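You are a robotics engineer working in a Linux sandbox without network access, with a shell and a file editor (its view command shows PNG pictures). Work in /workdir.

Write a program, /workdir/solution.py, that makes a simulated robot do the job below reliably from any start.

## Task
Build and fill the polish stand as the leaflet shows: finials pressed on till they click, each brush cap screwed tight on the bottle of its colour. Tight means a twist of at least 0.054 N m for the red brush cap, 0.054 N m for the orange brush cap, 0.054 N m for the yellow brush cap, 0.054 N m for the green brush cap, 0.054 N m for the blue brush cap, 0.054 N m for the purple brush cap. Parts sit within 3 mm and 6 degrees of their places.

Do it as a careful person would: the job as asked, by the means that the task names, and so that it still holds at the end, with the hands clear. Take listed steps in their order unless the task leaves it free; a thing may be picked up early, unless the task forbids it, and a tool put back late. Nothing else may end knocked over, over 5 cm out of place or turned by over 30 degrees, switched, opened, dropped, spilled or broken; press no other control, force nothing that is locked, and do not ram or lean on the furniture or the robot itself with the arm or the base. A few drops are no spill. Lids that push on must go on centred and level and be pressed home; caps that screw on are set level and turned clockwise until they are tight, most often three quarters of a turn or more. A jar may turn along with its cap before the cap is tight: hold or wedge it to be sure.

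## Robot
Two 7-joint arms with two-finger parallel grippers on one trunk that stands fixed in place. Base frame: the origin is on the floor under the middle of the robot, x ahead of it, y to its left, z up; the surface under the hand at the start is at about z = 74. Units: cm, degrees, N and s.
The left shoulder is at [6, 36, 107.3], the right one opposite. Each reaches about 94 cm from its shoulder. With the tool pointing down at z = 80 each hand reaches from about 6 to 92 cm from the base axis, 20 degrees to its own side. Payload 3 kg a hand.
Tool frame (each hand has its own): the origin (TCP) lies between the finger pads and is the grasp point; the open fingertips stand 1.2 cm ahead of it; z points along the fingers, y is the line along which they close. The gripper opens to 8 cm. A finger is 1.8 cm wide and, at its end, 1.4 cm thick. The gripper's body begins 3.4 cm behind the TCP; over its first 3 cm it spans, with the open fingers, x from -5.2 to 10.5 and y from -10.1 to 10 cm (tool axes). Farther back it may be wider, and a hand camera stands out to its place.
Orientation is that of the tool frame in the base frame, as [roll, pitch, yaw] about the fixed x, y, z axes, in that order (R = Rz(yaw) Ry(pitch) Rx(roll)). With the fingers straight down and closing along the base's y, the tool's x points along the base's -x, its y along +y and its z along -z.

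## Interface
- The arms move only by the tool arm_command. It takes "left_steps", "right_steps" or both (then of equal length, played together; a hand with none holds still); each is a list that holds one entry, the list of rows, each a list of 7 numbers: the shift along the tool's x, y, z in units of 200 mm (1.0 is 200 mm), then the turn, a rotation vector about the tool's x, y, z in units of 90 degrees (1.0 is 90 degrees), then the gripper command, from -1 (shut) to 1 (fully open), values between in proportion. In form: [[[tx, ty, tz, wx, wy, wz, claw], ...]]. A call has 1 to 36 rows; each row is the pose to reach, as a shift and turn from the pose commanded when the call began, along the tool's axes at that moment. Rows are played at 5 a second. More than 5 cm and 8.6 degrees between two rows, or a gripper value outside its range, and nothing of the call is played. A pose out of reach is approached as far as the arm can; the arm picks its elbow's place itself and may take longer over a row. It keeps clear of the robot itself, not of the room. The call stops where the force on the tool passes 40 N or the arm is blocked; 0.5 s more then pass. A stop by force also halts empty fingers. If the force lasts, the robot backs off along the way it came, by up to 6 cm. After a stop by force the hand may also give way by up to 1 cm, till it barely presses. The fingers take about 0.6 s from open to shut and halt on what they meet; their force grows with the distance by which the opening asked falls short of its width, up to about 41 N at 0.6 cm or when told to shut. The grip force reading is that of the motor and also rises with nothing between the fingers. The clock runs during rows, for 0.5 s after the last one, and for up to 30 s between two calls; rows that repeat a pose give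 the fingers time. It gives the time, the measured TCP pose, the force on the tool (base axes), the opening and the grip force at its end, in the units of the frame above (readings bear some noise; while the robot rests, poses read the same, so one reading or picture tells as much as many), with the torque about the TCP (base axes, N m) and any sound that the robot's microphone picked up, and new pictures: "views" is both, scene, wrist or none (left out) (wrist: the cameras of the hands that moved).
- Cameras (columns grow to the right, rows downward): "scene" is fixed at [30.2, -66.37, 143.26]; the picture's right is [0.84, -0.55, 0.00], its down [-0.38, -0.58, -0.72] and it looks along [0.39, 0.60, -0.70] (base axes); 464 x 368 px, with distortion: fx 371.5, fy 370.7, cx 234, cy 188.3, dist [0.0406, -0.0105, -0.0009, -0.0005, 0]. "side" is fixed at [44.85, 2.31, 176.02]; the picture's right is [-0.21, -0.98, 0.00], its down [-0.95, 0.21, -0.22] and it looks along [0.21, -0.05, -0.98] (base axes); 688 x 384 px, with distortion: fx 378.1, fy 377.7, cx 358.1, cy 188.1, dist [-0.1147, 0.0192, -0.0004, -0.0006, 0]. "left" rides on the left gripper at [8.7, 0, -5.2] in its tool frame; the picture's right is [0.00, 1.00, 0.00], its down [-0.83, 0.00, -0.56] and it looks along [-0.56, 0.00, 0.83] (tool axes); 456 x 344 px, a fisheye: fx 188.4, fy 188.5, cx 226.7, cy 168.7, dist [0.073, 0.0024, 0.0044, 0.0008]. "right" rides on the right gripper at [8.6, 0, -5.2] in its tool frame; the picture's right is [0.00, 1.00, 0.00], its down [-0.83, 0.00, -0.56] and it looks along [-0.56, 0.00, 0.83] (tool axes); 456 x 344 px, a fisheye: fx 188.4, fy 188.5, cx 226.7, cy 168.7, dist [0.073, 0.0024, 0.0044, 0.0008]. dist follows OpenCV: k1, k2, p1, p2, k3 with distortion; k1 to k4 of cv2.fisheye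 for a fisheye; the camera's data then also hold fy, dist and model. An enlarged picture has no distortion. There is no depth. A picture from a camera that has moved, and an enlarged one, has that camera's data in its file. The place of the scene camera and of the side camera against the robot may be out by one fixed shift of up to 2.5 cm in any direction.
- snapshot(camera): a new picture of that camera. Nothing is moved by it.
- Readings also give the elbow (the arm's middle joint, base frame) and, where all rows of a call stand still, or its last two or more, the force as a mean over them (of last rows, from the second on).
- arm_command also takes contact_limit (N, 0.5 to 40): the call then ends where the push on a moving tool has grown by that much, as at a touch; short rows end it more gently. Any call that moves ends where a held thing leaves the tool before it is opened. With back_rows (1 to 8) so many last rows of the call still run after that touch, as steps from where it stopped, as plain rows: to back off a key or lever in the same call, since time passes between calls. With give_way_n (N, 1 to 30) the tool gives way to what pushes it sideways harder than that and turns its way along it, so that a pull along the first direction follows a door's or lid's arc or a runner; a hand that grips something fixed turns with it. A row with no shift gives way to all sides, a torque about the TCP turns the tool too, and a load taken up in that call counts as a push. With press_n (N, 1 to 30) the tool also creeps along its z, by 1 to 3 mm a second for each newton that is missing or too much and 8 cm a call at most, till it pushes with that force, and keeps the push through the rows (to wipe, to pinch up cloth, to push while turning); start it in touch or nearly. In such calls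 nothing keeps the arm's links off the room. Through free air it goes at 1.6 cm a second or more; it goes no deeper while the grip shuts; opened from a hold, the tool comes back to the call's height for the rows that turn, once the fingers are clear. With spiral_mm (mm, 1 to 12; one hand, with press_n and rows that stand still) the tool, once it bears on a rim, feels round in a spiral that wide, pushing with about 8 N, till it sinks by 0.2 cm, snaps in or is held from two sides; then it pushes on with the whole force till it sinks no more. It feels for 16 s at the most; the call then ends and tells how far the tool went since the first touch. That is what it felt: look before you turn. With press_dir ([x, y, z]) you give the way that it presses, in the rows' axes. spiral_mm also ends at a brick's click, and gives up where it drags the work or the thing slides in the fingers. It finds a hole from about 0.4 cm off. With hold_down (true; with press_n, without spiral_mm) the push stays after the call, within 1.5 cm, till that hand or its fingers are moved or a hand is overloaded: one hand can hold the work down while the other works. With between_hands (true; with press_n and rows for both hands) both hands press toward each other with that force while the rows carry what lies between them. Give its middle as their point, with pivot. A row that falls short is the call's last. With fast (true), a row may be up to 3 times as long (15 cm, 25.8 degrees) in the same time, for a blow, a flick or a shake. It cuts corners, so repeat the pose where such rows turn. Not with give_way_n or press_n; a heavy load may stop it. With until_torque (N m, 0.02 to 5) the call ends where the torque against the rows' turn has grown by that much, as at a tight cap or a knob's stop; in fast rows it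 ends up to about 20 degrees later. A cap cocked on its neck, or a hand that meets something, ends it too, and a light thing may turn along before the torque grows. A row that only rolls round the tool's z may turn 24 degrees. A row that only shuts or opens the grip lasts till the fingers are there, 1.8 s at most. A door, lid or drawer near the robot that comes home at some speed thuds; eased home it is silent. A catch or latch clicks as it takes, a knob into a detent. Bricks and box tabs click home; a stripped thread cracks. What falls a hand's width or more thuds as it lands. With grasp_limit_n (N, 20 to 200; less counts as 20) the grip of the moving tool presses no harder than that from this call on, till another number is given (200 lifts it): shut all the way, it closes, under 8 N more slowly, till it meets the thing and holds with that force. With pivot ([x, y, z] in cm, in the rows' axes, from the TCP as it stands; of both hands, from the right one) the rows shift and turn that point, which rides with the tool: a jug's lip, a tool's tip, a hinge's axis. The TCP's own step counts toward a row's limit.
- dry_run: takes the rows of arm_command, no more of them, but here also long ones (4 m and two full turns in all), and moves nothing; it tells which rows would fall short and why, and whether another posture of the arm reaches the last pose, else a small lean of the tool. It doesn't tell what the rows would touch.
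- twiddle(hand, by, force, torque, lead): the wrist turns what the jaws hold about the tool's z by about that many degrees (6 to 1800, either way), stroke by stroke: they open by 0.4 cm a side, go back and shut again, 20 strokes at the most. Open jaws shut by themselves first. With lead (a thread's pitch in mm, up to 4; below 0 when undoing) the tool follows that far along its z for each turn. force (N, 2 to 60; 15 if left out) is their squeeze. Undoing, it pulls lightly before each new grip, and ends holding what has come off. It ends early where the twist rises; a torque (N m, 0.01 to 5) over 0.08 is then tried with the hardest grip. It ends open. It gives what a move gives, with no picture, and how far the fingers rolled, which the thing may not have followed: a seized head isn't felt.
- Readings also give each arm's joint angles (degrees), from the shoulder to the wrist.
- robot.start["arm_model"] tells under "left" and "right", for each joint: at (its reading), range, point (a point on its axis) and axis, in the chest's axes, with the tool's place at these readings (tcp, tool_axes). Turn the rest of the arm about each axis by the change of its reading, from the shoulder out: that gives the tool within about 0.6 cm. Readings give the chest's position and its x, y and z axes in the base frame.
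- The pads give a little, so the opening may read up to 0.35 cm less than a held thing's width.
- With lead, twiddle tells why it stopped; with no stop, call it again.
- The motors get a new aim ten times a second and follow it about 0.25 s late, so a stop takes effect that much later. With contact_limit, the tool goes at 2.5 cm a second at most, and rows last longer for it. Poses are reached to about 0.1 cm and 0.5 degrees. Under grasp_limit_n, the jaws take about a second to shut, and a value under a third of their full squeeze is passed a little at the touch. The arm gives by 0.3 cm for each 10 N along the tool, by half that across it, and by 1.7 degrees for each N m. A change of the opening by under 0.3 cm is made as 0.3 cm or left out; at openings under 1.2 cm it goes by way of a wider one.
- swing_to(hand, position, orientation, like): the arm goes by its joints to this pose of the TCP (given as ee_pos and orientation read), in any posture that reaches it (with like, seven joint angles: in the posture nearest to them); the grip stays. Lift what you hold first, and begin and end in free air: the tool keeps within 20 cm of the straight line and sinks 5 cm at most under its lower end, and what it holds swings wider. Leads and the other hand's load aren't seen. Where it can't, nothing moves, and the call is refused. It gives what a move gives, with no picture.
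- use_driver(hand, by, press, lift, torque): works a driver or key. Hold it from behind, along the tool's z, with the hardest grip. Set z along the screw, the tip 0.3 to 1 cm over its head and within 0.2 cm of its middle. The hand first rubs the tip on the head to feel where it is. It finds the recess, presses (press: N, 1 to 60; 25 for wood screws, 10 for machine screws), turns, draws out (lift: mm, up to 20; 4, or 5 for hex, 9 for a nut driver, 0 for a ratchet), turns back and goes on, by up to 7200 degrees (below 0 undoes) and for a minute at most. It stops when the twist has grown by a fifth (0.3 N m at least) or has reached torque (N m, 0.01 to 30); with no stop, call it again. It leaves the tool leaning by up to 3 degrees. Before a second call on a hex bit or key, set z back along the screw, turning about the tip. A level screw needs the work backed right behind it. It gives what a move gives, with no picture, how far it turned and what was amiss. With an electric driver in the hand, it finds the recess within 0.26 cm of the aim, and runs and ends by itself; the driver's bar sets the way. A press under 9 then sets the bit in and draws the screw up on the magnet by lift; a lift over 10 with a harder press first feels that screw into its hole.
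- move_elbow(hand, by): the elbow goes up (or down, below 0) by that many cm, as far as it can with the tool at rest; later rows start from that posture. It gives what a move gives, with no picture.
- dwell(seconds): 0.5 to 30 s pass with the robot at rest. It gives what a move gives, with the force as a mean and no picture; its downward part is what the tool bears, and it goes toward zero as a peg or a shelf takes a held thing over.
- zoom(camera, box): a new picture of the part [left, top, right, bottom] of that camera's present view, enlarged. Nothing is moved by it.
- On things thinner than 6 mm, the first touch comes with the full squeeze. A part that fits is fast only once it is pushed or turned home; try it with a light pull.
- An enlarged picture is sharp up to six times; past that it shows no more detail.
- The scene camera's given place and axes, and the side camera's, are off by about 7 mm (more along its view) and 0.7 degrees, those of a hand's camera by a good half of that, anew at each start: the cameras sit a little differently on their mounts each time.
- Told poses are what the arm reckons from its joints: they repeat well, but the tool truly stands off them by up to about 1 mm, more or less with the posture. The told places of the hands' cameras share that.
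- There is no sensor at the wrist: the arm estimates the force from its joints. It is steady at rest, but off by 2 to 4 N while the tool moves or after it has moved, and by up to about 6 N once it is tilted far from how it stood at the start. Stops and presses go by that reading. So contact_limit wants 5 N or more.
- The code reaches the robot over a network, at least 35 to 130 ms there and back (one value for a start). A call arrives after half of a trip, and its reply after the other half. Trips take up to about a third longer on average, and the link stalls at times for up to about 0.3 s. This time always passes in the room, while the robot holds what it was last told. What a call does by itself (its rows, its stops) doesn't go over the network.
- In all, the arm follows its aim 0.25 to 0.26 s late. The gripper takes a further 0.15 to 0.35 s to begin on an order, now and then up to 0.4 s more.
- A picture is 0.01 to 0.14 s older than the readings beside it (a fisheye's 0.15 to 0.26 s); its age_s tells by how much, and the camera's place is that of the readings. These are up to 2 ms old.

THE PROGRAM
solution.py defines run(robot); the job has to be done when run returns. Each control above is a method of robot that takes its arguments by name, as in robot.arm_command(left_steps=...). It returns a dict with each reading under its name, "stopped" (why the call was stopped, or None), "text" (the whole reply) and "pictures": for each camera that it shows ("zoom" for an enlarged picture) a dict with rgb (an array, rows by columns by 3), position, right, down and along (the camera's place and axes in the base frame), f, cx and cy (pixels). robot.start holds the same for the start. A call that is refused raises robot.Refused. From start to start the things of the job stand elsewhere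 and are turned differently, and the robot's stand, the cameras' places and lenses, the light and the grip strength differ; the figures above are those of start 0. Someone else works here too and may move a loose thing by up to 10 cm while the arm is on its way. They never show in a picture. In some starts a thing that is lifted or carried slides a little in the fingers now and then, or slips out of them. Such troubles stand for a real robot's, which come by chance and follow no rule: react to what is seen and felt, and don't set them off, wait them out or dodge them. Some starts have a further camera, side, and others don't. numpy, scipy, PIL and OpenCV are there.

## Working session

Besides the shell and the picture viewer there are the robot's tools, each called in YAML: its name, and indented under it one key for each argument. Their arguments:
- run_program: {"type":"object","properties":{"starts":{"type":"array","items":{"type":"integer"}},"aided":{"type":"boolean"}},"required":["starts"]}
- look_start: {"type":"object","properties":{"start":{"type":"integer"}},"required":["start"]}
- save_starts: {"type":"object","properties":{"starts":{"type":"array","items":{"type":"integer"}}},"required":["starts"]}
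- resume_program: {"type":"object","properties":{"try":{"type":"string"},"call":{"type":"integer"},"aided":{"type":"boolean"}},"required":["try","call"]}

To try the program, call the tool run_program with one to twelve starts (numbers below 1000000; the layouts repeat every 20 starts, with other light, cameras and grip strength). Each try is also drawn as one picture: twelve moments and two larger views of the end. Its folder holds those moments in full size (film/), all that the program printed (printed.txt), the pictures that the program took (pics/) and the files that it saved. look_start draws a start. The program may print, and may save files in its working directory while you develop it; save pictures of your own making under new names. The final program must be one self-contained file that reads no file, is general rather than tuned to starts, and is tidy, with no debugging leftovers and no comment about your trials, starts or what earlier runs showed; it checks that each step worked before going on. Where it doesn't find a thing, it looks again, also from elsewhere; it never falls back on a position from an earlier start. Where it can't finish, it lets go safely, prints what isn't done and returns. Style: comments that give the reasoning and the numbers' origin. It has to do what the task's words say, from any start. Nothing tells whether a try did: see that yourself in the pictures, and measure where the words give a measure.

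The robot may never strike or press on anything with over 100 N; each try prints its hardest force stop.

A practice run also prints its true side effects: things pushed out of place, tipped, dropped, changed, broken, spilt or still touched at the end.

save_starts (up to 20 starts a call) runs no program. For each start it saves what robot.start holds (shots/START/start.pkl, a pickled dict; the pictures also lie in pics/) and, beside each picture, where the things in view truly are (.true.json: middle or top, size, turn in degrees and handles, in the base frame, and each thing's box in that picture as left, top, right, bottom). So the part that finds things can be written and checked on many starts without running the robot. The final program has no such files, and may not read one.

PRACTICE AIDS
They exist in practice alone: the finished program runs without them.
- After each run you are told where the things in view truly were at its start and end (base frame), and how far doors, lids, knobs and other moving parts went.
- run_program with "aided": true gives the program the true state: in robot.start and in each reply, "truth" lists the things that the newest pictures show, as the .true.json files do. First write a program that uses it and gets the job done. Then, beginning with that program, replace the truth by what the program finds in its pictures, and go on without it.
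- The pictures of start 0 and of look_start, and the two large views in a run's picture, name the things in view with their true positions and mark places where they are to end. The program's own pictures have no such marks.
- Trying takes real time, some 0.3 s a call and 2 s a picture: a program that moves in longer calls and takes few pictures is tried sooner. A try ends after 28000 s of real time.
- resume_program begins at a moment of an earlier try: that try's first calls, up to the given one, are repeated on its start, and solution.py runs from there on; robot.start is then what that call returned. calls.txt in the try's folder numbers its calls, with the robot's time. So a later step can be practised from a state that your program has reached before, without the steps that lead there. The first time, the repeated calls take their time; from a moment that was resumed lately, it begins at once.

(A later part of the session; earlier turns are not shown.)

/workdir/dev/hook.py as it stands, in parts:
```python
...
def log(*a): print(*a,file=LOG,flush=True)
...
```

run_program:
  starts: [100,101,102,103,104,105,106,107,108,109,110,111]

```text
start 100: the program ran to its end; ended at 1394 s after 610 calls; force stops 0; side effects: none; picture: runs/033_start100/film.png
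truly, at the start (base frame, cm): marble slab middle [62.2, -4.9, 78.0], turned -88.0 degrees; riser block middle [74.8, -27.4, 75.7], turned -90.0 degrees; well bar middle [48.9, -33.4, 74.7], turned -88.0 degrees; well bar middle [67.7, -33.1, 74.7], turned -88.0 degrees; colour sign middle [93.0, 7.7, 82.6], turned -100.0 degrees; red polish bottle middle [66.1, 15.7, 76.3], turned -91.0 degrees; orange polish bottle middle [53.3, 10.8, 76.3], turned -63.0 degrees; yellow polish bottle middle [65.7, 30.5, 76.3], turned -117.0 degrees; green polish bottle middle [65.4, 24.6, 76.3], turned -60.0 degrees; blue polish bottle middle [48.5, 16.8, 76.3], turned -67.0 degrees; purple polish bottle middle [78.4, -2.1, 76.3], turned -92.0 degrees; brass finial middle [75.1, -6.4, 74.9], turned -79.0 degrees; brass finial middle [80.2, -23.3, 74.9], turned -62.0 degrees; red brush cap middle [76.0, 22.2, 77.8], turned -87.0 degrees; orange brush cap middle [76.6, 9.6, 77.8], turned -87.0 degrees; yellow brush cap middle [75.6, 30.6, 77.8], turned -87.0 degrees
truly, at the end (base frame, cm): marble slab middle [62.2, -4.9, 78.0], turned -88.0 degrees; riser block middle [63.4, -4.9, 77.9], turned -88.0 degrees; well bar middle [57.2, -5.1, 76.9], turned -89.0 degrees; well bar middle [63.4, -4.9, 80.3], turned -89.0 degrees; colour sign middle [68.4, -4.7, 82.8], turned -89.0 degrees; red polish bottle middle [57.0, 0.9, 78.5], turned 91.0 degrees; orange polish bottle middle [57.2, -5.1, 78.5], turned 1.0 degrees; yellow polish bottle middle [57.3, -11.1, 78.5], turned -88.0 degrees; green polish bottle middle [63.2, 1.1, 81.9], turned -179.0 degrees; blue polish bottle middle [63.4, -4.9, 81.9], turned -88.0 degrees; purple polish bottle middle [63.5, -10.9, 81.9], turned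 1.0 degrees; brass finial middle [63.1, 4.9, 82.0], turned -47.0 degrees; brass finial middle [63.6, -14.7, 82.0], turned -45.0 degrees; red brush cap middle [57.0, 0.9, 80.2], turned 79.0 degrees; orange brush cap middle [57.2, -5.1, 80.2], turned 64.0 degrees; yellow brush cap middle [57.3, -11.1, 80.2], turned 65.0 degrees
Setback at the orange bottle: the orange bottle has shifted in the fingers.
Setting the orange bottle aside: the orange bottle has shifted in the fingers.
Setback at the orange bottle: the orange bottle had to be put down.
Setback at the orange bottle: the orange bottle has shifted in the fingers.
Setback at the yellow bottle: the yellow bottle is not where it was.
Setback at the yellow bottle: the yellow bottle has shifted in the fingers.
The stand is built and filled.

start 101: the program ran to its end; ended at 243 s after 101 calls; force stops 0; side effects: none; picture: runs/033_start101/film.png
truly, at the start (base frame, cm): marble slab middle [62.9, -17.1, 78.0], turned -93.0 degrees; riser block middle [74.5, -42.4, 75.7], turned -83.0 degrees; well bar middle [47.7, -39.9, 74.7], turned -85.0 degrees; well bar middle [59.1, -44.2, 74.7], turned -77.0 degrees; colour sign middle [83.3, 3.0, 82.6], turned -108.0 degrees; red polish bottle middle [63.9, 10.6, 76.3], turned -105.0 degrees; orange polish bottle middle [51.1, -2.0, 76.3], turned -100.0 degrees; yellow polish bottle middle [54.6, 15.7, 76.3], turned -116.0 degrees; green polish bottle middle [47.6, 17.1, 76.3], turned -62.0 degrees; blue polish bottle middle [57.2, -1.2, 76.3], turned -111.0 degrees; purple polish bottle middle [62.8, 1.4, 76.3], turned -112.0 degrees; brass finial middle [79.8, -21.5, 74.9], turned -69.0 degrees; brass finial middle [82.2, -13.8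, 74.9], turned -92.0 degrees; red brush cap middle [73.3, 15.2, 77.8], turned -90.0 degrees; orange brush cap middle [73.4, 2.6, 77.8], turned -90.0 degrees; yellow brush cap middle [73.2, 23.6, 77.8], turned -90.0 degrees
truly, at the end (base frame, cm): marble slab middle [62.9, -17.1, 78.0], turned -93.0 degrees; riser block middle [64.1, -17.2, 77.9], turned -93.0 degrees; well bar middle [54.1, 8.0, 79.3], turned 90.0 degrees; well bar middle [59.1, -44.2, 74.7], turned -77.0 degrees; colour sign middle [83.3, 3.0, 82.6], turned -108.0 degrees; red polish bottle middle [63.9, 10.6, 76.3], turned -105.0 degrees; orange polish bottle middle [51.1, -2.0, 76.3], turned -100.0 degrees; yellow polish bottle middle [54.6, 15.7, 76.3], turned -116.0 degrees; green polish bottle middle [47.6, 17.1, 76.3], turned -62.0 degrees; blue polish bottle middle [57.2, -1.2, 76.3], turned -111.0 degrees; purple polish bottle middle [62.8, 1.4, 76.3], turned -112.0 degrees; brass finial middle [79.8, -21.5, 74.9], turned -69.0 degrees; brass finial middle [82.2, -13.8, 74.9], turned -92.0 degrees; red brush cap middle [73.3, 15.2, 77.8], turned -90.0 degrees; orange brush cap middle [73.4, 2.6, 77.8], turned -90.0 degrees; yellow brush cap middle [73.2, 23.6, 77.8], turned -90.0 degrees
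Setback at the well bar: the well bar has shifted in the fingers.
Setting the well bar aside: the well bar has shifted in the fingers.
Setback at the well bar: the well bar had to be put down.
Setback at the well bar: neither hand can bring the well bar to its place.
Setback at the well bar: neither hand can bring the well bar to its place.
Setback at the well bar: neither hand can bring the well bar to its place.
Setback at the well bar: neither hand can bring the well bar to its place.
Giving up: neither hand can bring the well bar to its place. Not done: well bar, well bar, finial, finial, red bottle, orange bottle, yellow bottle, green bottle, blue bottle, purple bottle, red cap, orange cap, yellow cap, green cap, blue cap, purple cap, sign.

start 102: the program ran to its end; ended at 1396 s after 596 calls; force stops 0; side effects: none; picture: runs/033_start102/film.png
truly, at the start (base frame, cm): marble slab middle [67.9, -20.0, 78.0], turned -93.0 degrees; riser block middle [78.4, -48.5, 75.7], turned -90.0 degrees; well bar middle [47.4, -37.0, 74.7], turned -93.0 degrees; well bar middle [60.5, -47.7, 74.7], turned -60.0 degrees; colour sign middle [81.3, 2.8, 82.6], turned -89.0 degrees; red polish bottle middle [65.1, -3.7, 76.3], turned -123.0 degrees; orange polish bottle middle [50.3, -7.4, 76.3], turned -122.0 degrees; yellow polish bottle middle [67.2, 18.8, 76.3], turned -69.0 degrees; green polish bottle middle [66.0, 9.4, 76.3], turned -126.0 degrees; blue polish bottle middle [49.2, 4.4, 76.3], turned -94.0 degrees; purple polish bottle middle [55.7, -1.2, 76.3], turned -63.0 degrees; brass finial middle [79.1, -17.2, 74.9], turned -115.0 degrees; brass finial middle [79.3, -22.1, 74.9], turned -89.0 degrees; red brush cap middle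 [74.2, 13.4, 77.8], turned -88.0 degrees; orange brush cap middle [74.6, 0.8, 77.8], turned -88.0 degrees; yellow brush cap middle [73.8, 21.8, 77.8], turned -88.0 degrees
truly, at the end (base frame, cm): marble slab middle [67.9, -20.0, 78.0], turned -93.0 degrees; riser block middle [69.1, -20.1, 77.9], turned -93.0 degrees; well bar middle [62.9, -19.8, 76.9], turned -93.0 degrees; well bar middle [69.1, -20.0, 80.3], turned -93.0 degrees; colour sign middle [81.2, 3.5, 82.6], turned -88.0 degrees; red polish bottle middle [63.2, -13.8, 78.5], turned 87.0 degrees; orange polish bottle middle [62.9, -19.8, 78.5], turned 177.0 degrees; yellow polish bottle middle [62.6, -25.8, 78.5], turned -92.0 degrees; green polish bottle middle [69.4, -14.1, 81.9], turned 177.0 degrees; blue polish bottle middle [69.1, -20.0, 81.9], turned -92.0 degrees; purple polish bottle middle [68.8, -26.1, 81.9], turned -93.0 degrees; brass finial middle [68.6, -29.9, 82.0], turned 152.0 degrees; brass finial middle [69.5, -10.3, 82.0], turned 178.0 degrees; red brush cap middle [63.2, -13.8, 80.2], turned 89.0 degrees; orange brush cap middle [62.9, -19.8, 80.2], turned 104.0 degrees; yellow brush cap middle [62.6, -25.8, 80.2], turned 119.0 degrees
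Setback at the finial: the finial did not click.
Setback at the purple cap: no free way for the right hand.
Setback at the sign: the left hand was stopped: out of reach.
Setback at the sign: the left hand was stopped: out of reach.
Setback at the sign: the left hand was stopped: out of reach.
Setback at the sign: the left hand was stopped: out of reach.
Setback at the sign: the left hand was stopped: out of reach.
Setback at the sign: the left hand was stopped: out of reach.
Giving up: the left hand was stopped: out of reach. Not done: sign.

start 103: the program ran to its end; ended at 1178 s after 499 calls; force stops 0; side effects: none; picture: runs/033_start103/film.png
truly, at the start (base frame, cm): marble slab middle [61.9, -17.4, 78.0], turned -92.0 degrees; riser block middle [81.1, -43.0, 75.7], turned -73.0 degrees; well bar middle [52.1, -45.3, 74.7], turned -87.0 degrees; well bar middle [62.1, -43.0, 74.7], turned -87.0 degrees; colour sign middle [82.8, -1.4, 82.6], turned -91.0 degrees; red polish bottle middle [54.3, -1.6, 76.3], turned -65.0 degrees; orange polish bottle middle [48.7, -9.0, 76.3], turned -83.0 degrees; yellow polish bottle middle [65.8, 16.3, 76.3], turned -67.0 degrees; green polish bottle middle [54.7, 5.6, 76.3], turned -59.0 degrees; blue polish bottle middle [60.9, 7.5, 76.3], turned -76.0 degrees; purple polish bottle middle [76.2, -9.2, 76.3], turned -63.0 degrees; brass finial middle [77.1, -25.5, 74.9], turned -61.0 degrees; brass finial middle [78.6, -19.0, 74.9], turned -80.0 degrees; red brush cap middle [73.8, 14.6, 77.8], turned -95.0 degrees; orange brush cap middle [72.8, 2.1, 77.8], turned -95.0 degrees; yellow brush cap middle [74.5, 23.0, 77.8], turned -95.0 degrees
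truly, at the end (base frame, cm): marble slab middle [61.9, -17.4, 78.0], turned -92.0 degrees; riser block middle [63.1, -17.5, 77.9], turned -92.0 degrees; well bar middle [56.9, -17.3, 76.9], turned -92.0 degrees; well bar middle [63.1, -17.5, 80.3], turned -92.0 degrees; colour sign middle [68.2, -17.6, 82.8], turned -92.0 degrees; red polish bottle middle [57.1, -11.3, 78.5], turned 178.0 degrees; orange polish bottle middle [56.9, -17.3, 78.5], turned -92.0 degrees; yellow polish bottle middle [56.7, -23.3, 78.5], turned -92.0 degrees; green polish bottle middle [63.3, -11.5, 81.9], turned -92.0 degrees; blue polish bottle middle [63.1, -17.4, 81.9], turned -92.0 degrees; purple polish bottle middle [62.9, -23.5, 81.9], turned -1.0 degrees; brass finial middle [63.4, -7.7, 82.0], turned -48.0 degrees; brass finial middle [62.8, -27.3, 82.0], turned -82.0 degrees; red brush cap middle [57.1, -11.3, 80.2], turned 68.0 degrees; orange brush cap middle [56.9, -17.3, 80.2], turned 39.0 degrees; yellow brush cap middle [56.7, -23.3, 80.2], turned 38.0 degrees
The stand is built and filled.

start 104: the program ran to its end; ended at 880 s after 460 calls; force stops 0; side effects: none; picture: runs/033_start104/film.png
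truly, at the start (base frame, cm): marble slab middle [65.7, -17.2, 78.0], turned -97.0 degrees; riser block middle [75.3, -48.2, 75.7], turned -86.0 degrees; well bar middle [49.1, -43.1, 74.7], turned -78.0 degrees; well bar middle [61.6, -47.9, 74.7], turned -71.0 degrees; colour sign middle [83.6, 6.9, 82.6], turned -86.0 degrees; red polish bottle middle [53.7, 8.4, 76.3], turned -105.0 degrees; orange polish bottle middle [59.6, 2.6, 76.3], turned -73.0 degrees; yellow polish bottle middle [64.1, 10.0, 76.3], turned -86.0 degrees; green polish bottle middle [48.0, 8.5, 76.3], turned -110.0 degrees; blue polish bottle middle [59.8, 8.4, 76.3], turned -85.0 degrees; purple polish bottle middle [65.5, 5.0, 76.3], turned -110.0 degrees; brass finial middle [69.1, -33.2, 74.9], turned -122.0 degrees; brass finial middle [76.9, -33.3, 74.9], turned -79.0 degrees; red brush cap middle [75.3, 15.5, 77.8], turned -95.0 degrees; orange brush cap middle [74.2, 3.0, 77.8], turned -95.0 degrees; yellow brush cap middle [76.0, 23.9, 77.8], turned -95.0 degrees
truly, at the end (base frame, cm): marble slab middle [65.7, -17.2, 78.0], turned -97.0 degrees; riser block middle [67.0, -17.3, 77.9], turned -97.0 degrees; well bar middle [66.9, -17.4, 80.3], turned -97.0 degrees; well bar middle [60.7, -16.6, 76.9], turned -97.0 degrees; colour sign middle [83.6, 6.9, 82.6], turned -86.0 degrees; red polish bottle middle [61.5, -10.6, 78.6], turned 173.0 degrees; orange polish bottle middle [60.3, -2.5, 75.3], turned -98.0 degrees; yellow polish bottle middle [64.1, 10.0, 76.3], turned -86.0 degrees; green polish bottle middle [67.7, -11.4, 81.9], turned 173.0 degrees; blue polish bottle middle [66.9, -17.4, 81.9], turned -8.0 degrees; purple polish bottle middle [66.1, -23.4, 81.9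], turned 173.0 degrees; brass finial middle [68.1, -7.6, 82.0], turned -115.0 degrees; brass finial middle [65.7, -27.0, 82.0], turned -56.0 degrees; red brush cap middle [75.3, 15.5, 77.8], turned -95.0 degrees; orange brush cap middle [74.2, 3.0, 77.8], turned -95.0 degrees; yellow brush cap middle [76.0, 23.9, 77.8], turned -95.0 degrees
Setback at the finial: the finial did not click.
Setback at the finial: the finial did not click.
Setback at the red bottle: the red bottle has shifted in the fingers.
Setback at the red bottle: the red bottle has slipped out of the fingers.
Setback at the orange bottle: the orange bottle has shifted in the fingers.
Setback at the orange bottle: the orange bottle does not go in.
Setback at the orange bottle: the orange bottle has slipped out of the fingers.
Setback at the orange bottle: neither hand can bring the orange bottle to its place.
Setback at the orange bottle: neither hand can bring the orange bottle to its place.
Setback at the orange bottle: neither hand can bring the orange bottle to its place.
Giving up: neither hand can bring the orange bottle to its place. Not done: orange bottle, yellow bottle, red cap, orange cap, yellow cap, green cap, blue cap, purple cap, sign.

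start 105: the program ran to its end; ended at 242 s after 105 calls; force stops 0; side effects: none; picture: runs/033_start105/film.png
truly, at the start (base frame, cm): marble slab middle [68.5, -19.4, 78.0], turned -91.0 degrees; riser block middle [78.6, -48.1, 75.7], turned -92.0 degrees; well bar middle [50.3, -42.0, 74.7], turned -74.0 degrees; well bar middle [65.2, -49.6, 74.7], turned -81.0 degrees; colour sign middle [82.5, 7.1, 82.6], turned -101.0 degrees; red polish bottle middle [64.6, 6.7, 76.3], turned -103.0 degrees; orange polish bottle middle [50.2, -11.9, 76.3], turned -107.0 degrees; yellow polish bottle middle [64.1, 18.8, 76.3], turned -79.0 degrees; green polish bottle middle [56.8, 13.1, 76.3], turned -72.0 degrees; blue polish bottle middle [49.4, -0.9, 76.3], turned -59.0 degrees; purple polish bottle middle [55.5, -9.9, 76.3], turned -53.0 degrees; brass finial middle [81.5, -18.5, 74.9], turned -92.0 degrees; brass finial middle [80.8, -30.2, 74.9], turned -124.0 degrees; red brush cap middle [74.3, 13.3, 77.8], turned -92.0 degrees; orange brush cap middle [73.7, 0.7, 77.8], turned -92.0 degrees; yellow brush cap middle [74.6, 21.7, 77.8], turned -92.0 degrees
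truly, at the end (base frame, cm): marble slab middle [68.5, -19.4, 78.0], turned -91.0 degrees; riser block middle [42.1, -4.0, 75.7], turned -90.0 degrees; well bar middle [50.3, -42.0, 74.7], turned -74.0 degrees; well bar middle [65.2, -49.6, 74.7], turned -81.0 degrees; colour sign middle [82.5, 7.1, 82.6], turned -101.0 degrees; red polish bottle middle [64.6, 6.7, 76.3], turned -103.0 degrees; orange polish bottle middle [50.2, -11.9, 76.3], turned -107.0 degrees; yellow polish bottle middle [64.1, 18.8, 76.3], turned -79.0 degrees; green polish bottle middle [56.8, 13.1, 76.3], turned -72.0 degrees; blue polish bottle middle [49.4, -0.9, 76.3], turned -59.0 degrees; purple polish bottle middle [55.5, -9.9, 76.3], turned -53.0 degrees; brass finial middle [81.5, -18.5, 74.9], turned -92.0 degrees; brass finial middle [80.8, -30.2, 74.9], turned -124.0 degrees; red brush cap middle [74.3, 13.3, 77.8], turned -92.0 degrees; orange brush cap middle [73.7, 0.7, 77.8], turned -92.0 degrees; yellow brush cap middle [74.6, 21.7, 77.8], turned -92.0 degrees
Setback at the riser: the slab is not where it was.
Setback at the riser: the slab is not where it was.
Setback at the riser: the slab is not where it was.
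Setback at the riser: the slab is not where it was.
Setback at the riser: the slab is not where it was.
Setback at the riser: the slab is not where it was.
Giving up: the slab is not where it was. Not done: riser, well bar, well bar, finial, finial, red bottle, orange bottle, yellow bottle, green bottle, blue bottle, purple bottle, red cap, orange cap, yellow cap, green cap, blue cap, purple cap, sign.

start 106: the program ran to its end; ended at 766 s after 294 calls; force stops 0; side effects: none; picture: runs/033_start106/film.png
truly, at the start (base frame, cm): marble slab middle [67.2, -17.1, 78.0], turned -84.0 degrees; riser block middle [78.7, -42.5, 75.7], turned -92.0 degrees; well bar middle [57.2, -49.7, 74.7], turned -85.0 degrees; well bar middle [69.6, -50.3, 74.7], turned -94.0 degrees; colour sign middle [88.6, 2.3, 82.6], turned -74.0 degrees; red polish bottle middle [67.1, 11.2, 76.3], turned -85.0 degrees; orange polish bottle middle [51.1, -6.0, 76.3], turned -100.0 degrees; yellow polish bottle middle [66.5, 6.2, 76.3], turned -118.0 degrees; green polish bottle middle [49.7, 12.0, 76.3], turned -71.0 degrees; blue polish bottle middle [50.7, 1.9, 76.3], turned -117.0 degrees; purple polish bottle middle [60.1, 3.6, 76.3], turned -90.0 degrees; brass finial middle [80.0, -8.5, 74.9], turned -94.0 degrees; brass finial middle [82.8, -17.8, 74.9], turned -125.0 degrees; red brush cap middle [76.3, 12.9, 77.8], turned -89.0 degrees; orange brush cap middle [76.5, 0.3, 77.8], turned -89.0 degrees; yellow brush cap middle [76.2, 21.3, 77.8], turned -89.0 degrees
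truly, at the end (base frame, cm): marble slab middle [67.2, -17.1, 78.0], turned -84.0 degrees; riser block middle [68.4, -17.0, 77.9], turned -84.0 degrees; well bar middle [65.3, -17.4, 79.8], turned -84.0 degrees; well bar middle [62.2, -17.6, 76.9], turned -84.0 degrees; colour sign middle [88.6, 2.3, 82.6], turned -74.0 degrees; red polish bottle middle [67.1, 11.2, 76.3], turned -85.0 degrees; orange polish bottle middle [51.1, -6.0, 76.3], turned -100.0 degrees; yellow polish bottle middle [66.5, 6.2, 76.3], turned -118.0 degrees; green polish bottle middle [49.7, 12.0, 76.3], turned -71.0 degrees; blue polish bottle middle [50.7, 1.9, 76.3], turned -117.0 degrees; purple polish bottle middle [60.1, 3.6, 76.3], turned -90.0 degrees; brass finial middle [80.0, -8.5, 74.9], turned -94.0 degrees; brass finial middle [82.8, -17.8, 74.9], turned -125.0 degrees; red brush cap middle [76.3, 12.9, 77.8], turned -89.0 degrees; orange brush cap middle [76.5, 0.3, 77.8], turned -89.0 degrees; yellow brush cap middle [76.2, 21.3, 77.8], turned -89.0 degrees
Setback at the well bar: the well bar does not sit in its place.
Setback at the well bar: the well bar is nowhere to be seen.
Setback at the well bar: the well bar is nowhere to be seen.
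Setback at the well bar: the well bar is nowhere to be seen.
Setback at the well bar: the well bar is nowhere to be seen.
Setback at the well bar: the well bar is nowhere to be seen.
Giving up: the well bar is nowhere to be seen. Not done: well bar, finial, finial, red bottle, orange bottle, yellow bottle, green bottle, blue bottle, purple bottle, red cap, orange cap, yellow cap, green cap, blue cap, purple cap, sign.

start 107: the program ran to its end; ended at 240 s after 99 calls; force stops 0; side effects: none; picture: runs/033_start107/film.png
truly, at the start (base frame, cm): marble slab middle [68.5, -18.1, 78.0], turned -98.0 degrees; riser block middle [80.7, -45.4, 75.7], turned -84.0 degrees; well bar middle [52.4, -47.6, 74.7], turned -101.0 degrees; well bar middle [64.0, -44.4, 74.7], turned -102.0 degrees; colour sign middle [84.9, 3.9, 82.6], turned -100.0 degrees; red polish bottle middle [54.3, 2.9, 76.3], turned -127.0 degrees; orange polish bottle middle [63.9, 6.0, 76.3], turned -92.0 degrees; yellow polish bottle middle [67.2, 10.7, 76.3], turned -93.0 degrees; green polish bottle middle [58.1, 20.4, 76.3], turned -59.0 degrees; blue polish bottle middle [60.2, 11.5, 76.3], turned -67.0 degrees; purple polish bottle middle [53.6, -7.4, 76.3], turned -95.0 degrees; brass finial middle [80.5, -18.1, 74.9], turned -97.0 degrees; brass finial middle [81.6, -29.9, 74.9], turned -90.0 degrees; red brush cap middle [75.3, 17.6, 77.8], turned -95.0 degrees; orange brush cap middle [74.2, 5.0, 77.8], turned -95.0 degrees; yellow brush cap middle [76.1, 25.9, 77.8], turned -95.0 degrees
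truly, at the end (base frame, cm): marble slab middle [68.5, -18.1, 78.0], turned -98.0 degrees; riser block middle [69.7, -18.2, 77.9], turned -98.0 degrees; well bar middle [55.2, 0.3, 76.3], turned -92.0 degrees; well bar middle [64.0, -44.4, 74.7], turned -102.0 degrees; colour sign middle [84.9, 3.9, 82.6], turned -100.0 degrees; red polish bottle middle [50.9, 3.1, 76.3], turned -105.0 degrees; orange polish bottle middle [63.9, 6.0, 76.3], turned -92.0 degrees; yellow polish bottle middle [67.2, 10.7, 76.3], turned -93.0 degrees; green polish bottle middle [58.1, 20.4, 76.3], turned -59.0 degrees; blue polish bottle middle [60.2, 11.5, 76.4], turned -67.0 degrees; purple polish bottle middle [52.7, -7.2, 76.4], turned -99.0 degrees; brass finial middle [80.5, -18.1, 74.9], turned -97.0 degrees; brass finial middle [81.6, -29.9, 74.9], turned -90.0 degrees; red brush cap middle [75.3, 17.6, 77.8], turned -95.0 degrees; orange brush cap middle [74.2, 5.0, 77.8], turned -95.0 degrees; yellow brush cap middle [76.1, 25.9, 77.8], turned -95.0 degrees
Setback at the well bar: the well bar has shifted in the fingers.
Setting the well bar aside: the well bar has shifted in the fingers.
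Setback at the well bar: the well bar had to be put down.
Setback at the well bar: neither hand can bring the well bar to its place.
Setback at the well bar: neither hand can bring the well bar to its place.
Setback at the well bar: neither hand can bring the well bar to its place.
Setback at the well bar: neither hand can bring the well bar to its place.
Giving up: neither hand can bring the well bar to its place. Not done: well bar, well bar, finial, finial, red bottle, orange bottle, yellow bottle, green bottle, blue bottle, purple bottle, red cap, orange cap, yellow cap, green cap, blue cap, purple cap, sign.

start 108: the program ran to its end; ended at 507 s after 215 calls; force stops 0; side effects: none; picture: runs/033_start108/film.png
truly, at the start (base frame, cm): marble slab middle [64.2, -27.9, 78.0], turned -66.0 degrees; riser block middle [83.4, -51.7, 75.7], turned -93.0 degrees; well bar middle [56.6, -59.3, 74.7], turned -92.0 degrees; well bar middle [70.3, -56.3, 74.7], turned -71.0 degrees; colour sign middle [94.9, -17.8, 82.6], turned -111.0 degrees; red polish bottle middle [53.9, -3.6, 76.3], turned -67.0 degrees; orange polish bottle middle [58.5, -10.2, 76.3], turned -98.0 degrees; yellow polish bottle middle [66.1, 0.3, 76.3], turned -61.0 degrees; green polish bottle middle [63.1, 10.8, 76.3], turned -57.0 degrees; blue polish bottle middle [54.2, 1.5, 76.3], turned -77.0 degrees; purple polish bottle middle [67.2, -9.4, 76.3], turned -113.0 degrees; brass finial middle [84.0, -20.5, 74.9], turned -97.0 degrees; brass finial middle [83.5, -30.8, 74.9], turned -110.0 degrees; red brush cap middle [74.6, 7.8, 77.8], turned -95.0 degrees; orange brush cap middle [73.5, -4.7, 77.8], turned -95.0 degrees; yellow brush cap middle [75.3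, 16.2, 77.8], turned -95.0 degrees
truly, at the end (base frame, cm): marble slab middle [64.2, -27.9, 78.0], turned -66.0 degrees; riser block middle [65.3, -27.5, 77.9], turned -66.0 degrees; well bar middle [59.6, -29.9, 76.9], turned 114.0 degrees; well bar middle [52.3, 15.9, 74.7], turned 91.0 degrees; colour sign middle [94.9, -17.8, 82.6], turned -111.0 degrees; red polish bottle middle [53.9, -3.6, 76.3], turned -67.0 degrees; orange polish bottle middle [58.5, -10.2, 76.3], turned -98.0 degrees; yellow polish bottle middle [66.1, 0.3, 76.3], turned -61.0 degrees; green polish bottle middle [63.1, 10.8, 76.3], turned -57.0 degrees; blue polish bottle middle [54.2, 1.5, 76.3], turned -77.0 degrees; purple polish bottle middle [67.2, -9.4, 76.3], turned -113.0 degrees; brass finial middle [84.0, -20.5, 74.9], turned -97.0 degrees; brass finial middle [83.5, -30.8, 74.9], turned -110.0 degrees; red brush cap middle [74.6, 7.8, 77.8], turned -95.0 degrees; orange brush cap middle [73.5, -4.7, 77.8], turned -95.0 degrees; yellow brush cap middle [75.3, 16.2, 77.8], turned -95.0 degrees
Setback at the well bar: the well bar has shifted in the fingers.
Setting the well bar aside: the well bar has shifted in the fingers.
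Setback at the well bar: the well bar had to be put down.
Setback at the well bar: the well bar has shifted in the fingers.
Setting the well bar aside: the well bar has shifted in the fingers.
Setback at the well bar: the well bar had to be put down.
Setback at the well bar: the right hand was stopped: out of reach.
Setback at the well bar: the well bar has shifted in the fingers.
Setting the well bar aside: the well bar has shifted in the fingers.
Setback at the well bar: the well bar had to be put down.
Setback at the well bar: the right hand was stopped: out of reach.
Giving up: the right hand was stopped: out of reach. Not done: well bar, finial, finial, red bottle, orange bottle, yellow bottle, green bottle, blue bottle, purple bottle, red cap, orange cap, yellow cap, green cap, blue cap, purple cap, sign.

start 109: the program ran to its end; ended at 1243 s after 525 calls; force stops 0; side effects: none; picture: runs/033_start109/film.png
truly, at the start (base frame, cm): marble slab middle [63.0, -18.3, 78.0], turned -108.0 degrees; riser block middle [78.3, -45.2, 75.7], turned -91.0 degrees; well bar middle [53.9, -48.4, 74.7], turned -91.0 degrees; well bar middle [70.8, -49.2, 74.7], turned -89.0 degrees; colour sign middle [86.4, -0.2, 82.6], turned -87.0 degrees; red polish bottle middle [78.4, -3.2, 76.3], turned -128.0 degrees; orange polish bottle middle [59.1, 1.6, 76.3], turned -119.0 degrees; yellow polish bottle middle [65.4, 17.0, 76.3], turned -68.0 degrees; green polish bottle middle [54.6, 11.2, 76.3], turned -86.0 degrees; blue polish bottle middle [46.1, 4.5, 76.3], turned -97.0 degrees; purple polish bottle middle [63.7, -0.8, 76.3], turned -94.0 degrees; brass finial middle [78.1, -8.3, 74.9], turned -80.0 degrees; brass finial middle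 [71.5, -34.5, 74.9], turned -102.0 degrees; red brush cap middle [74.2, 15.8, 77.8], turned -83.0 degrees; orange brush cap middle [75.7, 3.3, 77.8], turned -83.0 degrees; yellow brush cap middle [73.2, 24.2, 77.8], turned -83.0 degrees
truly, at the end (base frame, cm): marble slab middle [63.0, -18.3, 78.0], turned -108.0 degrees; riser block middle [64.1, -18.7, 77.9], turned -108.0 degrees; well bar middle [58.2, -16.7, 76.9], turned -109.0 degrees; well bar middle [64.1, -18.7, 80.3], turned -109.0 degrees; colour sign middle [68.8, -20.3, 82.8], turned -108.0 degrees; red polish bottle middle [60.1, -11.0, 78.5], turned 162.0 degrees; orange polish bottle middle [58.2, -16.7, 78.5], turned -18.0 degrees; yellow polish bottle middle [56.3, -22.4, 78.5], turned -108.0 degrees; green polish bottle middle [66.0, -13.0, 81.9], turned -108.0 degrees; blue polish bottle middle [64.1, -18.7, 81.9], turned -108.0 degrees; purple polish bottle middle [62.2, -24.4, 81.9], turned -109.0 degrees; brass finial middle [67.2, -9.4, 82.0], turned -68.0 degrees; brass finial middle [61.0, -28.0, 82.0], turned -92.0 degrees; red brush cap middle [60.1, -11.0, 80.2], turned 62.0 degrees; orange brush cap middle [58.2, -16.7, 80.2], turned 63.0 degrees; yellow brush cap middle [56.3, -22.4, 80.2], turned 79.0 degrees
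Setback at the orange cap: no free way for the right hand.
The stand is built and filled.

start 110: the program ran to its end; ended at 1211 s after 538 calls; force stops 0; side effects: none; picture: runs/033_start110/film.png
truly, at the start (base frame, cm): marble slab middle [66.7, 1.5, 78.0], turned -97.0 degrees; riser block middle [77.7, -29.1, 75.7], turned -94.0 degrees; well bar middle [48.1, -21.6, 74.7], turned -102.0 degrees; well bar middle [64.4, -28.1, 74.7], turned -103.0 degrees; colour sign middle [91.7, 19.7, 82.6], turned -117.0 degrees; red polish bottle middle [54.9, 28.8, 76.3], turned -98.0 degrees; orange polish bottle middle [51.0, 21.4, 76.3], turned -113.0 degrees; yellow polish bottle middle [54.3, 38.9, 76.3], turned -91.0 degrees; green polish bottle middle [50.1, 27.6, 76.3], turned -118.0 degrees; blue polish bottle middle [59.1, 18.7, 76.3], turned -60.0 degrees; purple polish bottle middle [68.0, 17.7, 76.3], turned -103.0 degrees; brass finial middle [80.6, 1.9, 74.9], turned -94.0 degrees; brass finial middle [71.8, -13.9, 74.9], turned -91.0 degrees; red brush cap middle [74.4, 31.3, 77.8], turned -92.0 degrees; orange brush cap middle [74.0, 18.7, 77.8], turned -92.0 degrees; yellow brush cap middle [74.7, 39.7, 77.8], turned -92.0 degrees
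truly, at the end (base frame, cm): marble slab middle [66.7, 1.5, 78.0], turned -97.0 degrees; riser block middle [67.9, 1.3, 77.9], turned -97.0 degrees; well bar middle [61.7, 2.1, 76.9], turned -97.0 degrees; well bar middle [67.9, 1.3, 80.3], turned -97.0 degrees; colour sign middle [72.9, 0.7, 82.8], turned -97.0 degrees; red polish bottle middle [62.4, 8.0, 78.5], turned -97.0 degrees; orange polish bottle middle [61.7, 2.1, 78.5], turned -6.0 degrees; yellow polish bottle middle [61.0, -3.9, 78.5], turned -98.0 degrees; green polish bottle middle [68.6, 7.3, 81.9], turned 173.0 degrees; blue polish bottle middle [67.9, 1.3, 81.9], turned -95.0 degrees; purple polish bottle middle [67.2, -4.6, 81.9], turned 173.0 degrees; brass finial middle [69.0, 11.0, 82.0], turned -25.0 degrees; brass finial middle [66.7, -8.4, 82.0], turned -113.0 degrees; red brush cap middle [62.4, 8.0, 80.2], turned 80.0 degrees; orange brush cap middle [61.7, 2.1, 80.2], turned 82.0 degrees; yellow brush cap middle [61.0, -3.9, 80.2], turned 95.0 degrees
Setback at the orange bottle: the orange bottle is not where it was.
Setback at the orange bottle: the orange bottle has slipped out of the fingers.
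The stand is built and filled.

start 111: the program ran to its end; ended at 713 s after 368 calls; force stops 0; side effects: none; picture: runs/033_start111/film.png
truly, at the start (base frame, cm): marble slab middle [67.7, -17.2, 78.0], turned -91.0 degrees; riser block middle [82.0, -40.6, 75.7], turned -86.0 degrees; well bar middle [46.9, -40.4, 74.7], turned -123.0 degrees; well bar middle [68.4, -44.6, 74.7], turned -100.0 degrees; colour sign middle [84.7, 7.1, 82.6], turned -98.0 degrees; red polish bottle middle [54.2, 10.7, 76.3], turned -86.0 degrees; orange polish bottle middle [48.6, -1.0, 76.3], turned -95.0 degrees; yellow polish bottle middle [67.2, 16.9, 76.3], turned -86.0 degrees; green polish bottle middle [60.9, 13.3, 76.3], turned -102.0 degrees; blue polish bottle middle [55.6, 2.6, 76.3], turned -115.0 degrees; purple polish bottle middle [64.7, 3.9, 76.3], turned -91.0 degrees; brass finial middle [78.9, -15.4, 74.9], turned -117.0 degrees; brass finial middle [82.4, -25.6, 74.9], turned -96.0 degrees; red brush cap middle [74.7, 14.4, 77.8], turned -82.0 degrees; orange brush cap middle [76.4, 2.0, 77.8], turned -82.0 degrees; yellow brush cap middle [73.5, 22.8, 77.8], turned -82.0 degrees
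truly, at the end (base frame, cm): marble slab middle [67.7, -17.2, 78.0], turned -91.0 degrees; riser block middle [68.9, -17.2, 77.9], turned -91.0 degrees; well bar middle [62.8, -17.1, 76.9], turned -91.0 degrees; well bar middle [68.9, -17.2, 80.3], turned -91.0 degrees; colour sign middle [84.7, 7.1, 82.6], turned -98.0 degrees; red polish bottle middle [62.8, -11.2, 78.6], turned -1.0 degrees; orange polish bottle middle [62.7, -17.2, 78.5], turned 179.0 degrees; yellow polish bottle middle [69.6, -53.8, 75.3], turned 92.0 degrees; green polish bottle middle [69.0, -11.2, 81.9], turned -91.0 degrees; blue polish bottle middle [68.9, -17.2, 81.9], turned -90.0 degrees; purple polish bottle middle [68.8, -23.2, 81.9], turned -90.0 degrees; brass finial middle [68.8, -27.0, 82.0], turned 138.0 degrees; brass finial middle [69.0, -7.4, 82.0], turned -67.0 degrees; red brush cap middle [74.7, 14.4, 77.8], turned -82.0 degrees; orange brush cap middle [76.4, 2.0, 77.8], turned -82.0 degrees; yellow brush cap middle [73.5, 22.8, 77.8], turned -82.0 degrees
Setback at the red bottle: the red bottle does not go in.
Setback at the yellow bottle: the right hand was stopped: out of reach.
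Setback at the yellow bottle: the right hand was stopped: out of reach.
Setback at the yellow bottle: the right hand was stopped: out of reach.
Setback at the yellow bottle: the right hand was stopped: out of reach.
Setback at the yellow bottle: the right hand was stopped: out of reach.
Setback at the yellow bottle: the right hand was stopped: out of reach.
Giving up: the right hand was stopped: out of reach. Not done: yellow bottle, red cap, orange cap, yellow cap, green cap, blue cap, purple cap, sign.
```

```bash
cd /workdir; cat > dev/lg.sh <<'E'
#!/bin/bash
# lg.sh RUN PATTERN BEFORE AFTER : log lines round the first match
grep -m${5:-1} -B$3 -A$4 -E "$2" /workdir/runs/$1/log.txt | sed -e 's/hardest press of base, trunk or arm so far/HP/' -e "s/{'contact_limit': \([0-9]*\)}/c\1/" -e 's/  */ /g' | cut -c1-${W:-170}
E
chmod +x dev/lg.sh; for r in 101 107 108; do echo "--- $r"; dev/lg.sh 033_start$r "shifted in the" 13 8; done
```

```text
--- 101
62 138 r 6 [57.68, -19.8, 79.82] [179.9, 0.0, 176.7] F [0.4, 0.5, -0.6] g 3.22 22.3 
 > hover [ 0.02 0.02 2.11 0.15 -0.04 -0.12]
63 141 r 11 c8 [57.64, -19.82, 78.75] [179.9, -0.1, 176.8] F [0.9, 0.0, 0.0] g 3.22 22.1 
 > entry [ 0.04 -0.02 1.04 0.05 -0.04 -0.02] None
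64 143 r 6 c18 [57.67, -19.83, 77.75] [179.9, -0.1, 176.8] F [-0.7, -0.1, 1.3] g 3.22 21.8 
 > deep [ 0.05 0.01 0.04 0.05 -0.04 -0.02]
 > in hand 0.82 [ 0.01 0.01 -0. 0.04 0.01 0.01]
 > slid? 0.84 [ 0.06 -0. 1.56 0.01 6.92 -0.01]
 > misfit 1.83
66 151 r 15 [57.61, -19.83, 82.47] [179.9, 0.0, 176.7] F [0.8, 0.2, -0.3] g 3.22 22.5 
67 153 r 4 [57.51, -19.74, 82.48] [180.0, 6.6, 176.7] F [0.2, -0.3, -0.1] g 3.22 21.9 
 > in hand 0.37 [ 0.14 -0.03 -0.17 0.22 0.71 0.34]
 > slid? 0.62 [-1.13 0.01 -0.34 0.39 11.21 -0.06]
## Setback at the well bar: the well bar has shifted in the fingers.
69 162 r 10 c15 [57.48, -19.7, 86.46] [180.0, 6.6, 176.7] F [0.4, 0.1, 0.2] g 3.22 21.8 
70 166 r 20 [44.05, 0.06, 86.41] [179.8, 6.7, -24.0] F [-0.1, -0.4, -0.3] g 3.22 21.9 
71 168 r 3 [42.08, 3.09, 86.47] [179.9, 6.6, -0.2] F [0.8, 0.6, -0.1] g 3.22 22.1 
72 169 r 5 [42.13, 3.02, 78.6] [179.7, 6.6, 0.1] F [1.6, -0.1, 0.1] g 3.22 21.8 
 > in hand 0.30 [ 0.12 -0.02 -0.14 0.19 0.91 0.21]
 > slid? 0.55 [-1.1 -0. -0.37 0.65 15.7 0.29]
## Setting the well bar aside: the well bar has shifted in the fingers.
74 177 r 2 [42.04, 3.0, 85.03] [179.6, 6.6, 0.1] F [0.8, 0.6, 1.5] g 3.22 22.2 
--- 107
62 136 r 6 [63.14, -20.32, 79.83] [179.8, -0.3, 172.3] F [-0.4, 0.6, 0.1] g 3.23 23.1 
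 > hover [-0.03 -0.03 2.11 0.02 0.2 -0.01]
63 139 r 11 c8 [63.15, -20.37, 78.85] [179.8, -0.3, 172.3] F [0.4, 0.9, -0.2] g 3.23 23.4 
 > entry [ 0.02 -0.02 1.13 0.02 0.2 -0.01] None
64 141 r 6 c18 [63.17, -20.38, 77.78] [179.8, -0.3, 172.3] F [-0.3, 1.1, 1.5] g 3.23 22.5 
 > deep [ 0.02 0. 0.06 0.02 0.2 -0.01]
 > in hand 0.80 [ 0.01 0.01 -0.01 0.05 0.13 -0.07]
 > slid? 0.81 [-1.36 0. 1.73 0.02 9.69 0.02]
 > misfit 2.07
66 149 r 16 [63.16, -20.39, 82.62] [179.8, -0.3, 172.3] F [0.0, -0.7, -3.0] g 3.23 22.9 
67 150 r 5 [61.58, -20.14, 82.49] [179.9, 9.2, 172.3] F [-0.7, 0.7, -1.6] g 3.23 23.1 
 > in hand 0.41 [-0.05 -0.05 -0.03 0.6 -1.5 0.35]
 > slid? 0.57 [ 1.48 -0.04 -1.27 0.75 -12.13 0.42]
## Setback at the well bar: the well bar has shifted in the fingers.
69 159 r 10 c15 [61.59, -20.15, 86.52] [179.9, 9.2, 172.3] F [-0.1, -1.0, -3.0] g 3.23 23.4 
70 161 r 7 [44.33, -3.07, 86.55] [179.8, 9.4, 180.0] F [1.1, 0.4, -1.3] g 3.23 22.7 
71 163 r 5 [44.4, -3.08, 78.55] [179.8, 9.3, -179.9] F [-0.1, 0.8, -1.9] g 3.23 22.9 
 > in hand 0.31 [-0.06 -0.05 -0.06 0.59 -1.51 0.28]
 > slid? 0.47 [ 1.43 -0.03 -1.27 0.58 -11.19 0.34]
## Setting the well bar aside: the well bar has shifted in the fingers.
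73 170 r 2 [44.39, -3.09, 85.03] [179.9, 9.3, -179.9] F [0.6, 2.7, -2.2] g 3.23 22.5 
74 171 r 4 [56.41, -3.0, 85.15] [179.8, 9.3, -179.9] F [-1.3, 1.7, -0.8] g 3.23 23.0 
--- 108
70 155 r 6 [60.71, -32.72, 79.82] [179.8, -0.2, -156.0] F [-0.2, -0.4, -0.5] g 3.23 33.2 
 > hover [ 0.03 -0.12 2.12 -0.01 -0.03 0.27]
71 158 r 11 c8 [60.76, -32.69, 78.8] [179.8, -0.2, -156.4] F [0.3, -0.8, -1.0] g 3.23 33.0 
 > entry [ 0.03 -0.04 1.1 -0.01 -0.03 -0.13] None
72 159 r 6 c18 [60.74, -32.67, 77.76] [179.8, -0.2, -156.4] F [0.0, -0.8, -0.8] g 3.23 32.8 
 > deep [ 0. -0.05 0.06 -0.01 -0.03 -0.13]
 > in hand 0.83 [ 0.02 0.01 -0.01 0.01 -0.07 0.03]
 > slid? 0.87 [-0.02 0. 1.49 -0.05 2.97 0.05]
 > misfit 1.59
74 168 r 15 [60.69, -32.73, 82.4] [179.8, -0.2, -156.5] F [0.5, -0.5, -0.8] g 3.23 33.1 
75 169 r 4 [60.66, -32.74, 82.36] [180.0, 2.9, -156.4] F [-1.0, -0.4, 0.0] g 3.23 33.4 
 > in hand 0.31 [ 0.01 0.02 -0.04 -0.14 -0.96 -0.19]
 > slid? 0.61 [ 0.01 -0.05 -1.41 0.39 -3.89 0.28]
## Setback at the well bar: the well bar has shifted in the fingers.
77 178 r 10 c15 [60.64, -32.75, 86.36] [180.0, 2.9, -156.4] F [-0.8, 1.0, 0.0] g 3.23 33.5 
78 181 r 9 [45.8, -3.06, 86.48] [179.6, 2.6, -179.7] F [0.2, -1.0, -0.4] g 3.23 33.2 
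79 182 r 5 [45.77, -3.06, 78.53] [179.6, 2.6, 179.9] F [-1.1, 0.2, 0.1] g 3.23 32.8 
 > in hand 0.23 [-0.14 0.03 0.07 -0.14 -3.26 -0.16]
 > slid? 0.53 [-0.01 -0.06 -1.39 0.42 -4.06 0.33]
## Setting the well bar aside: the well bar has shifted in the fingers.
81 190 r 2 [45.75, -3.02, 85.09] [179.6, 2.6, 179.9] F [1.3, 0.3, -0.7] g 3.23 32.8 
82 191 r 5 [53.81, 12.92, 85.17] [179.6, 2.6, 179.9] F [-1.1, 0.1, -0.3] g 3.23 33.3 
```

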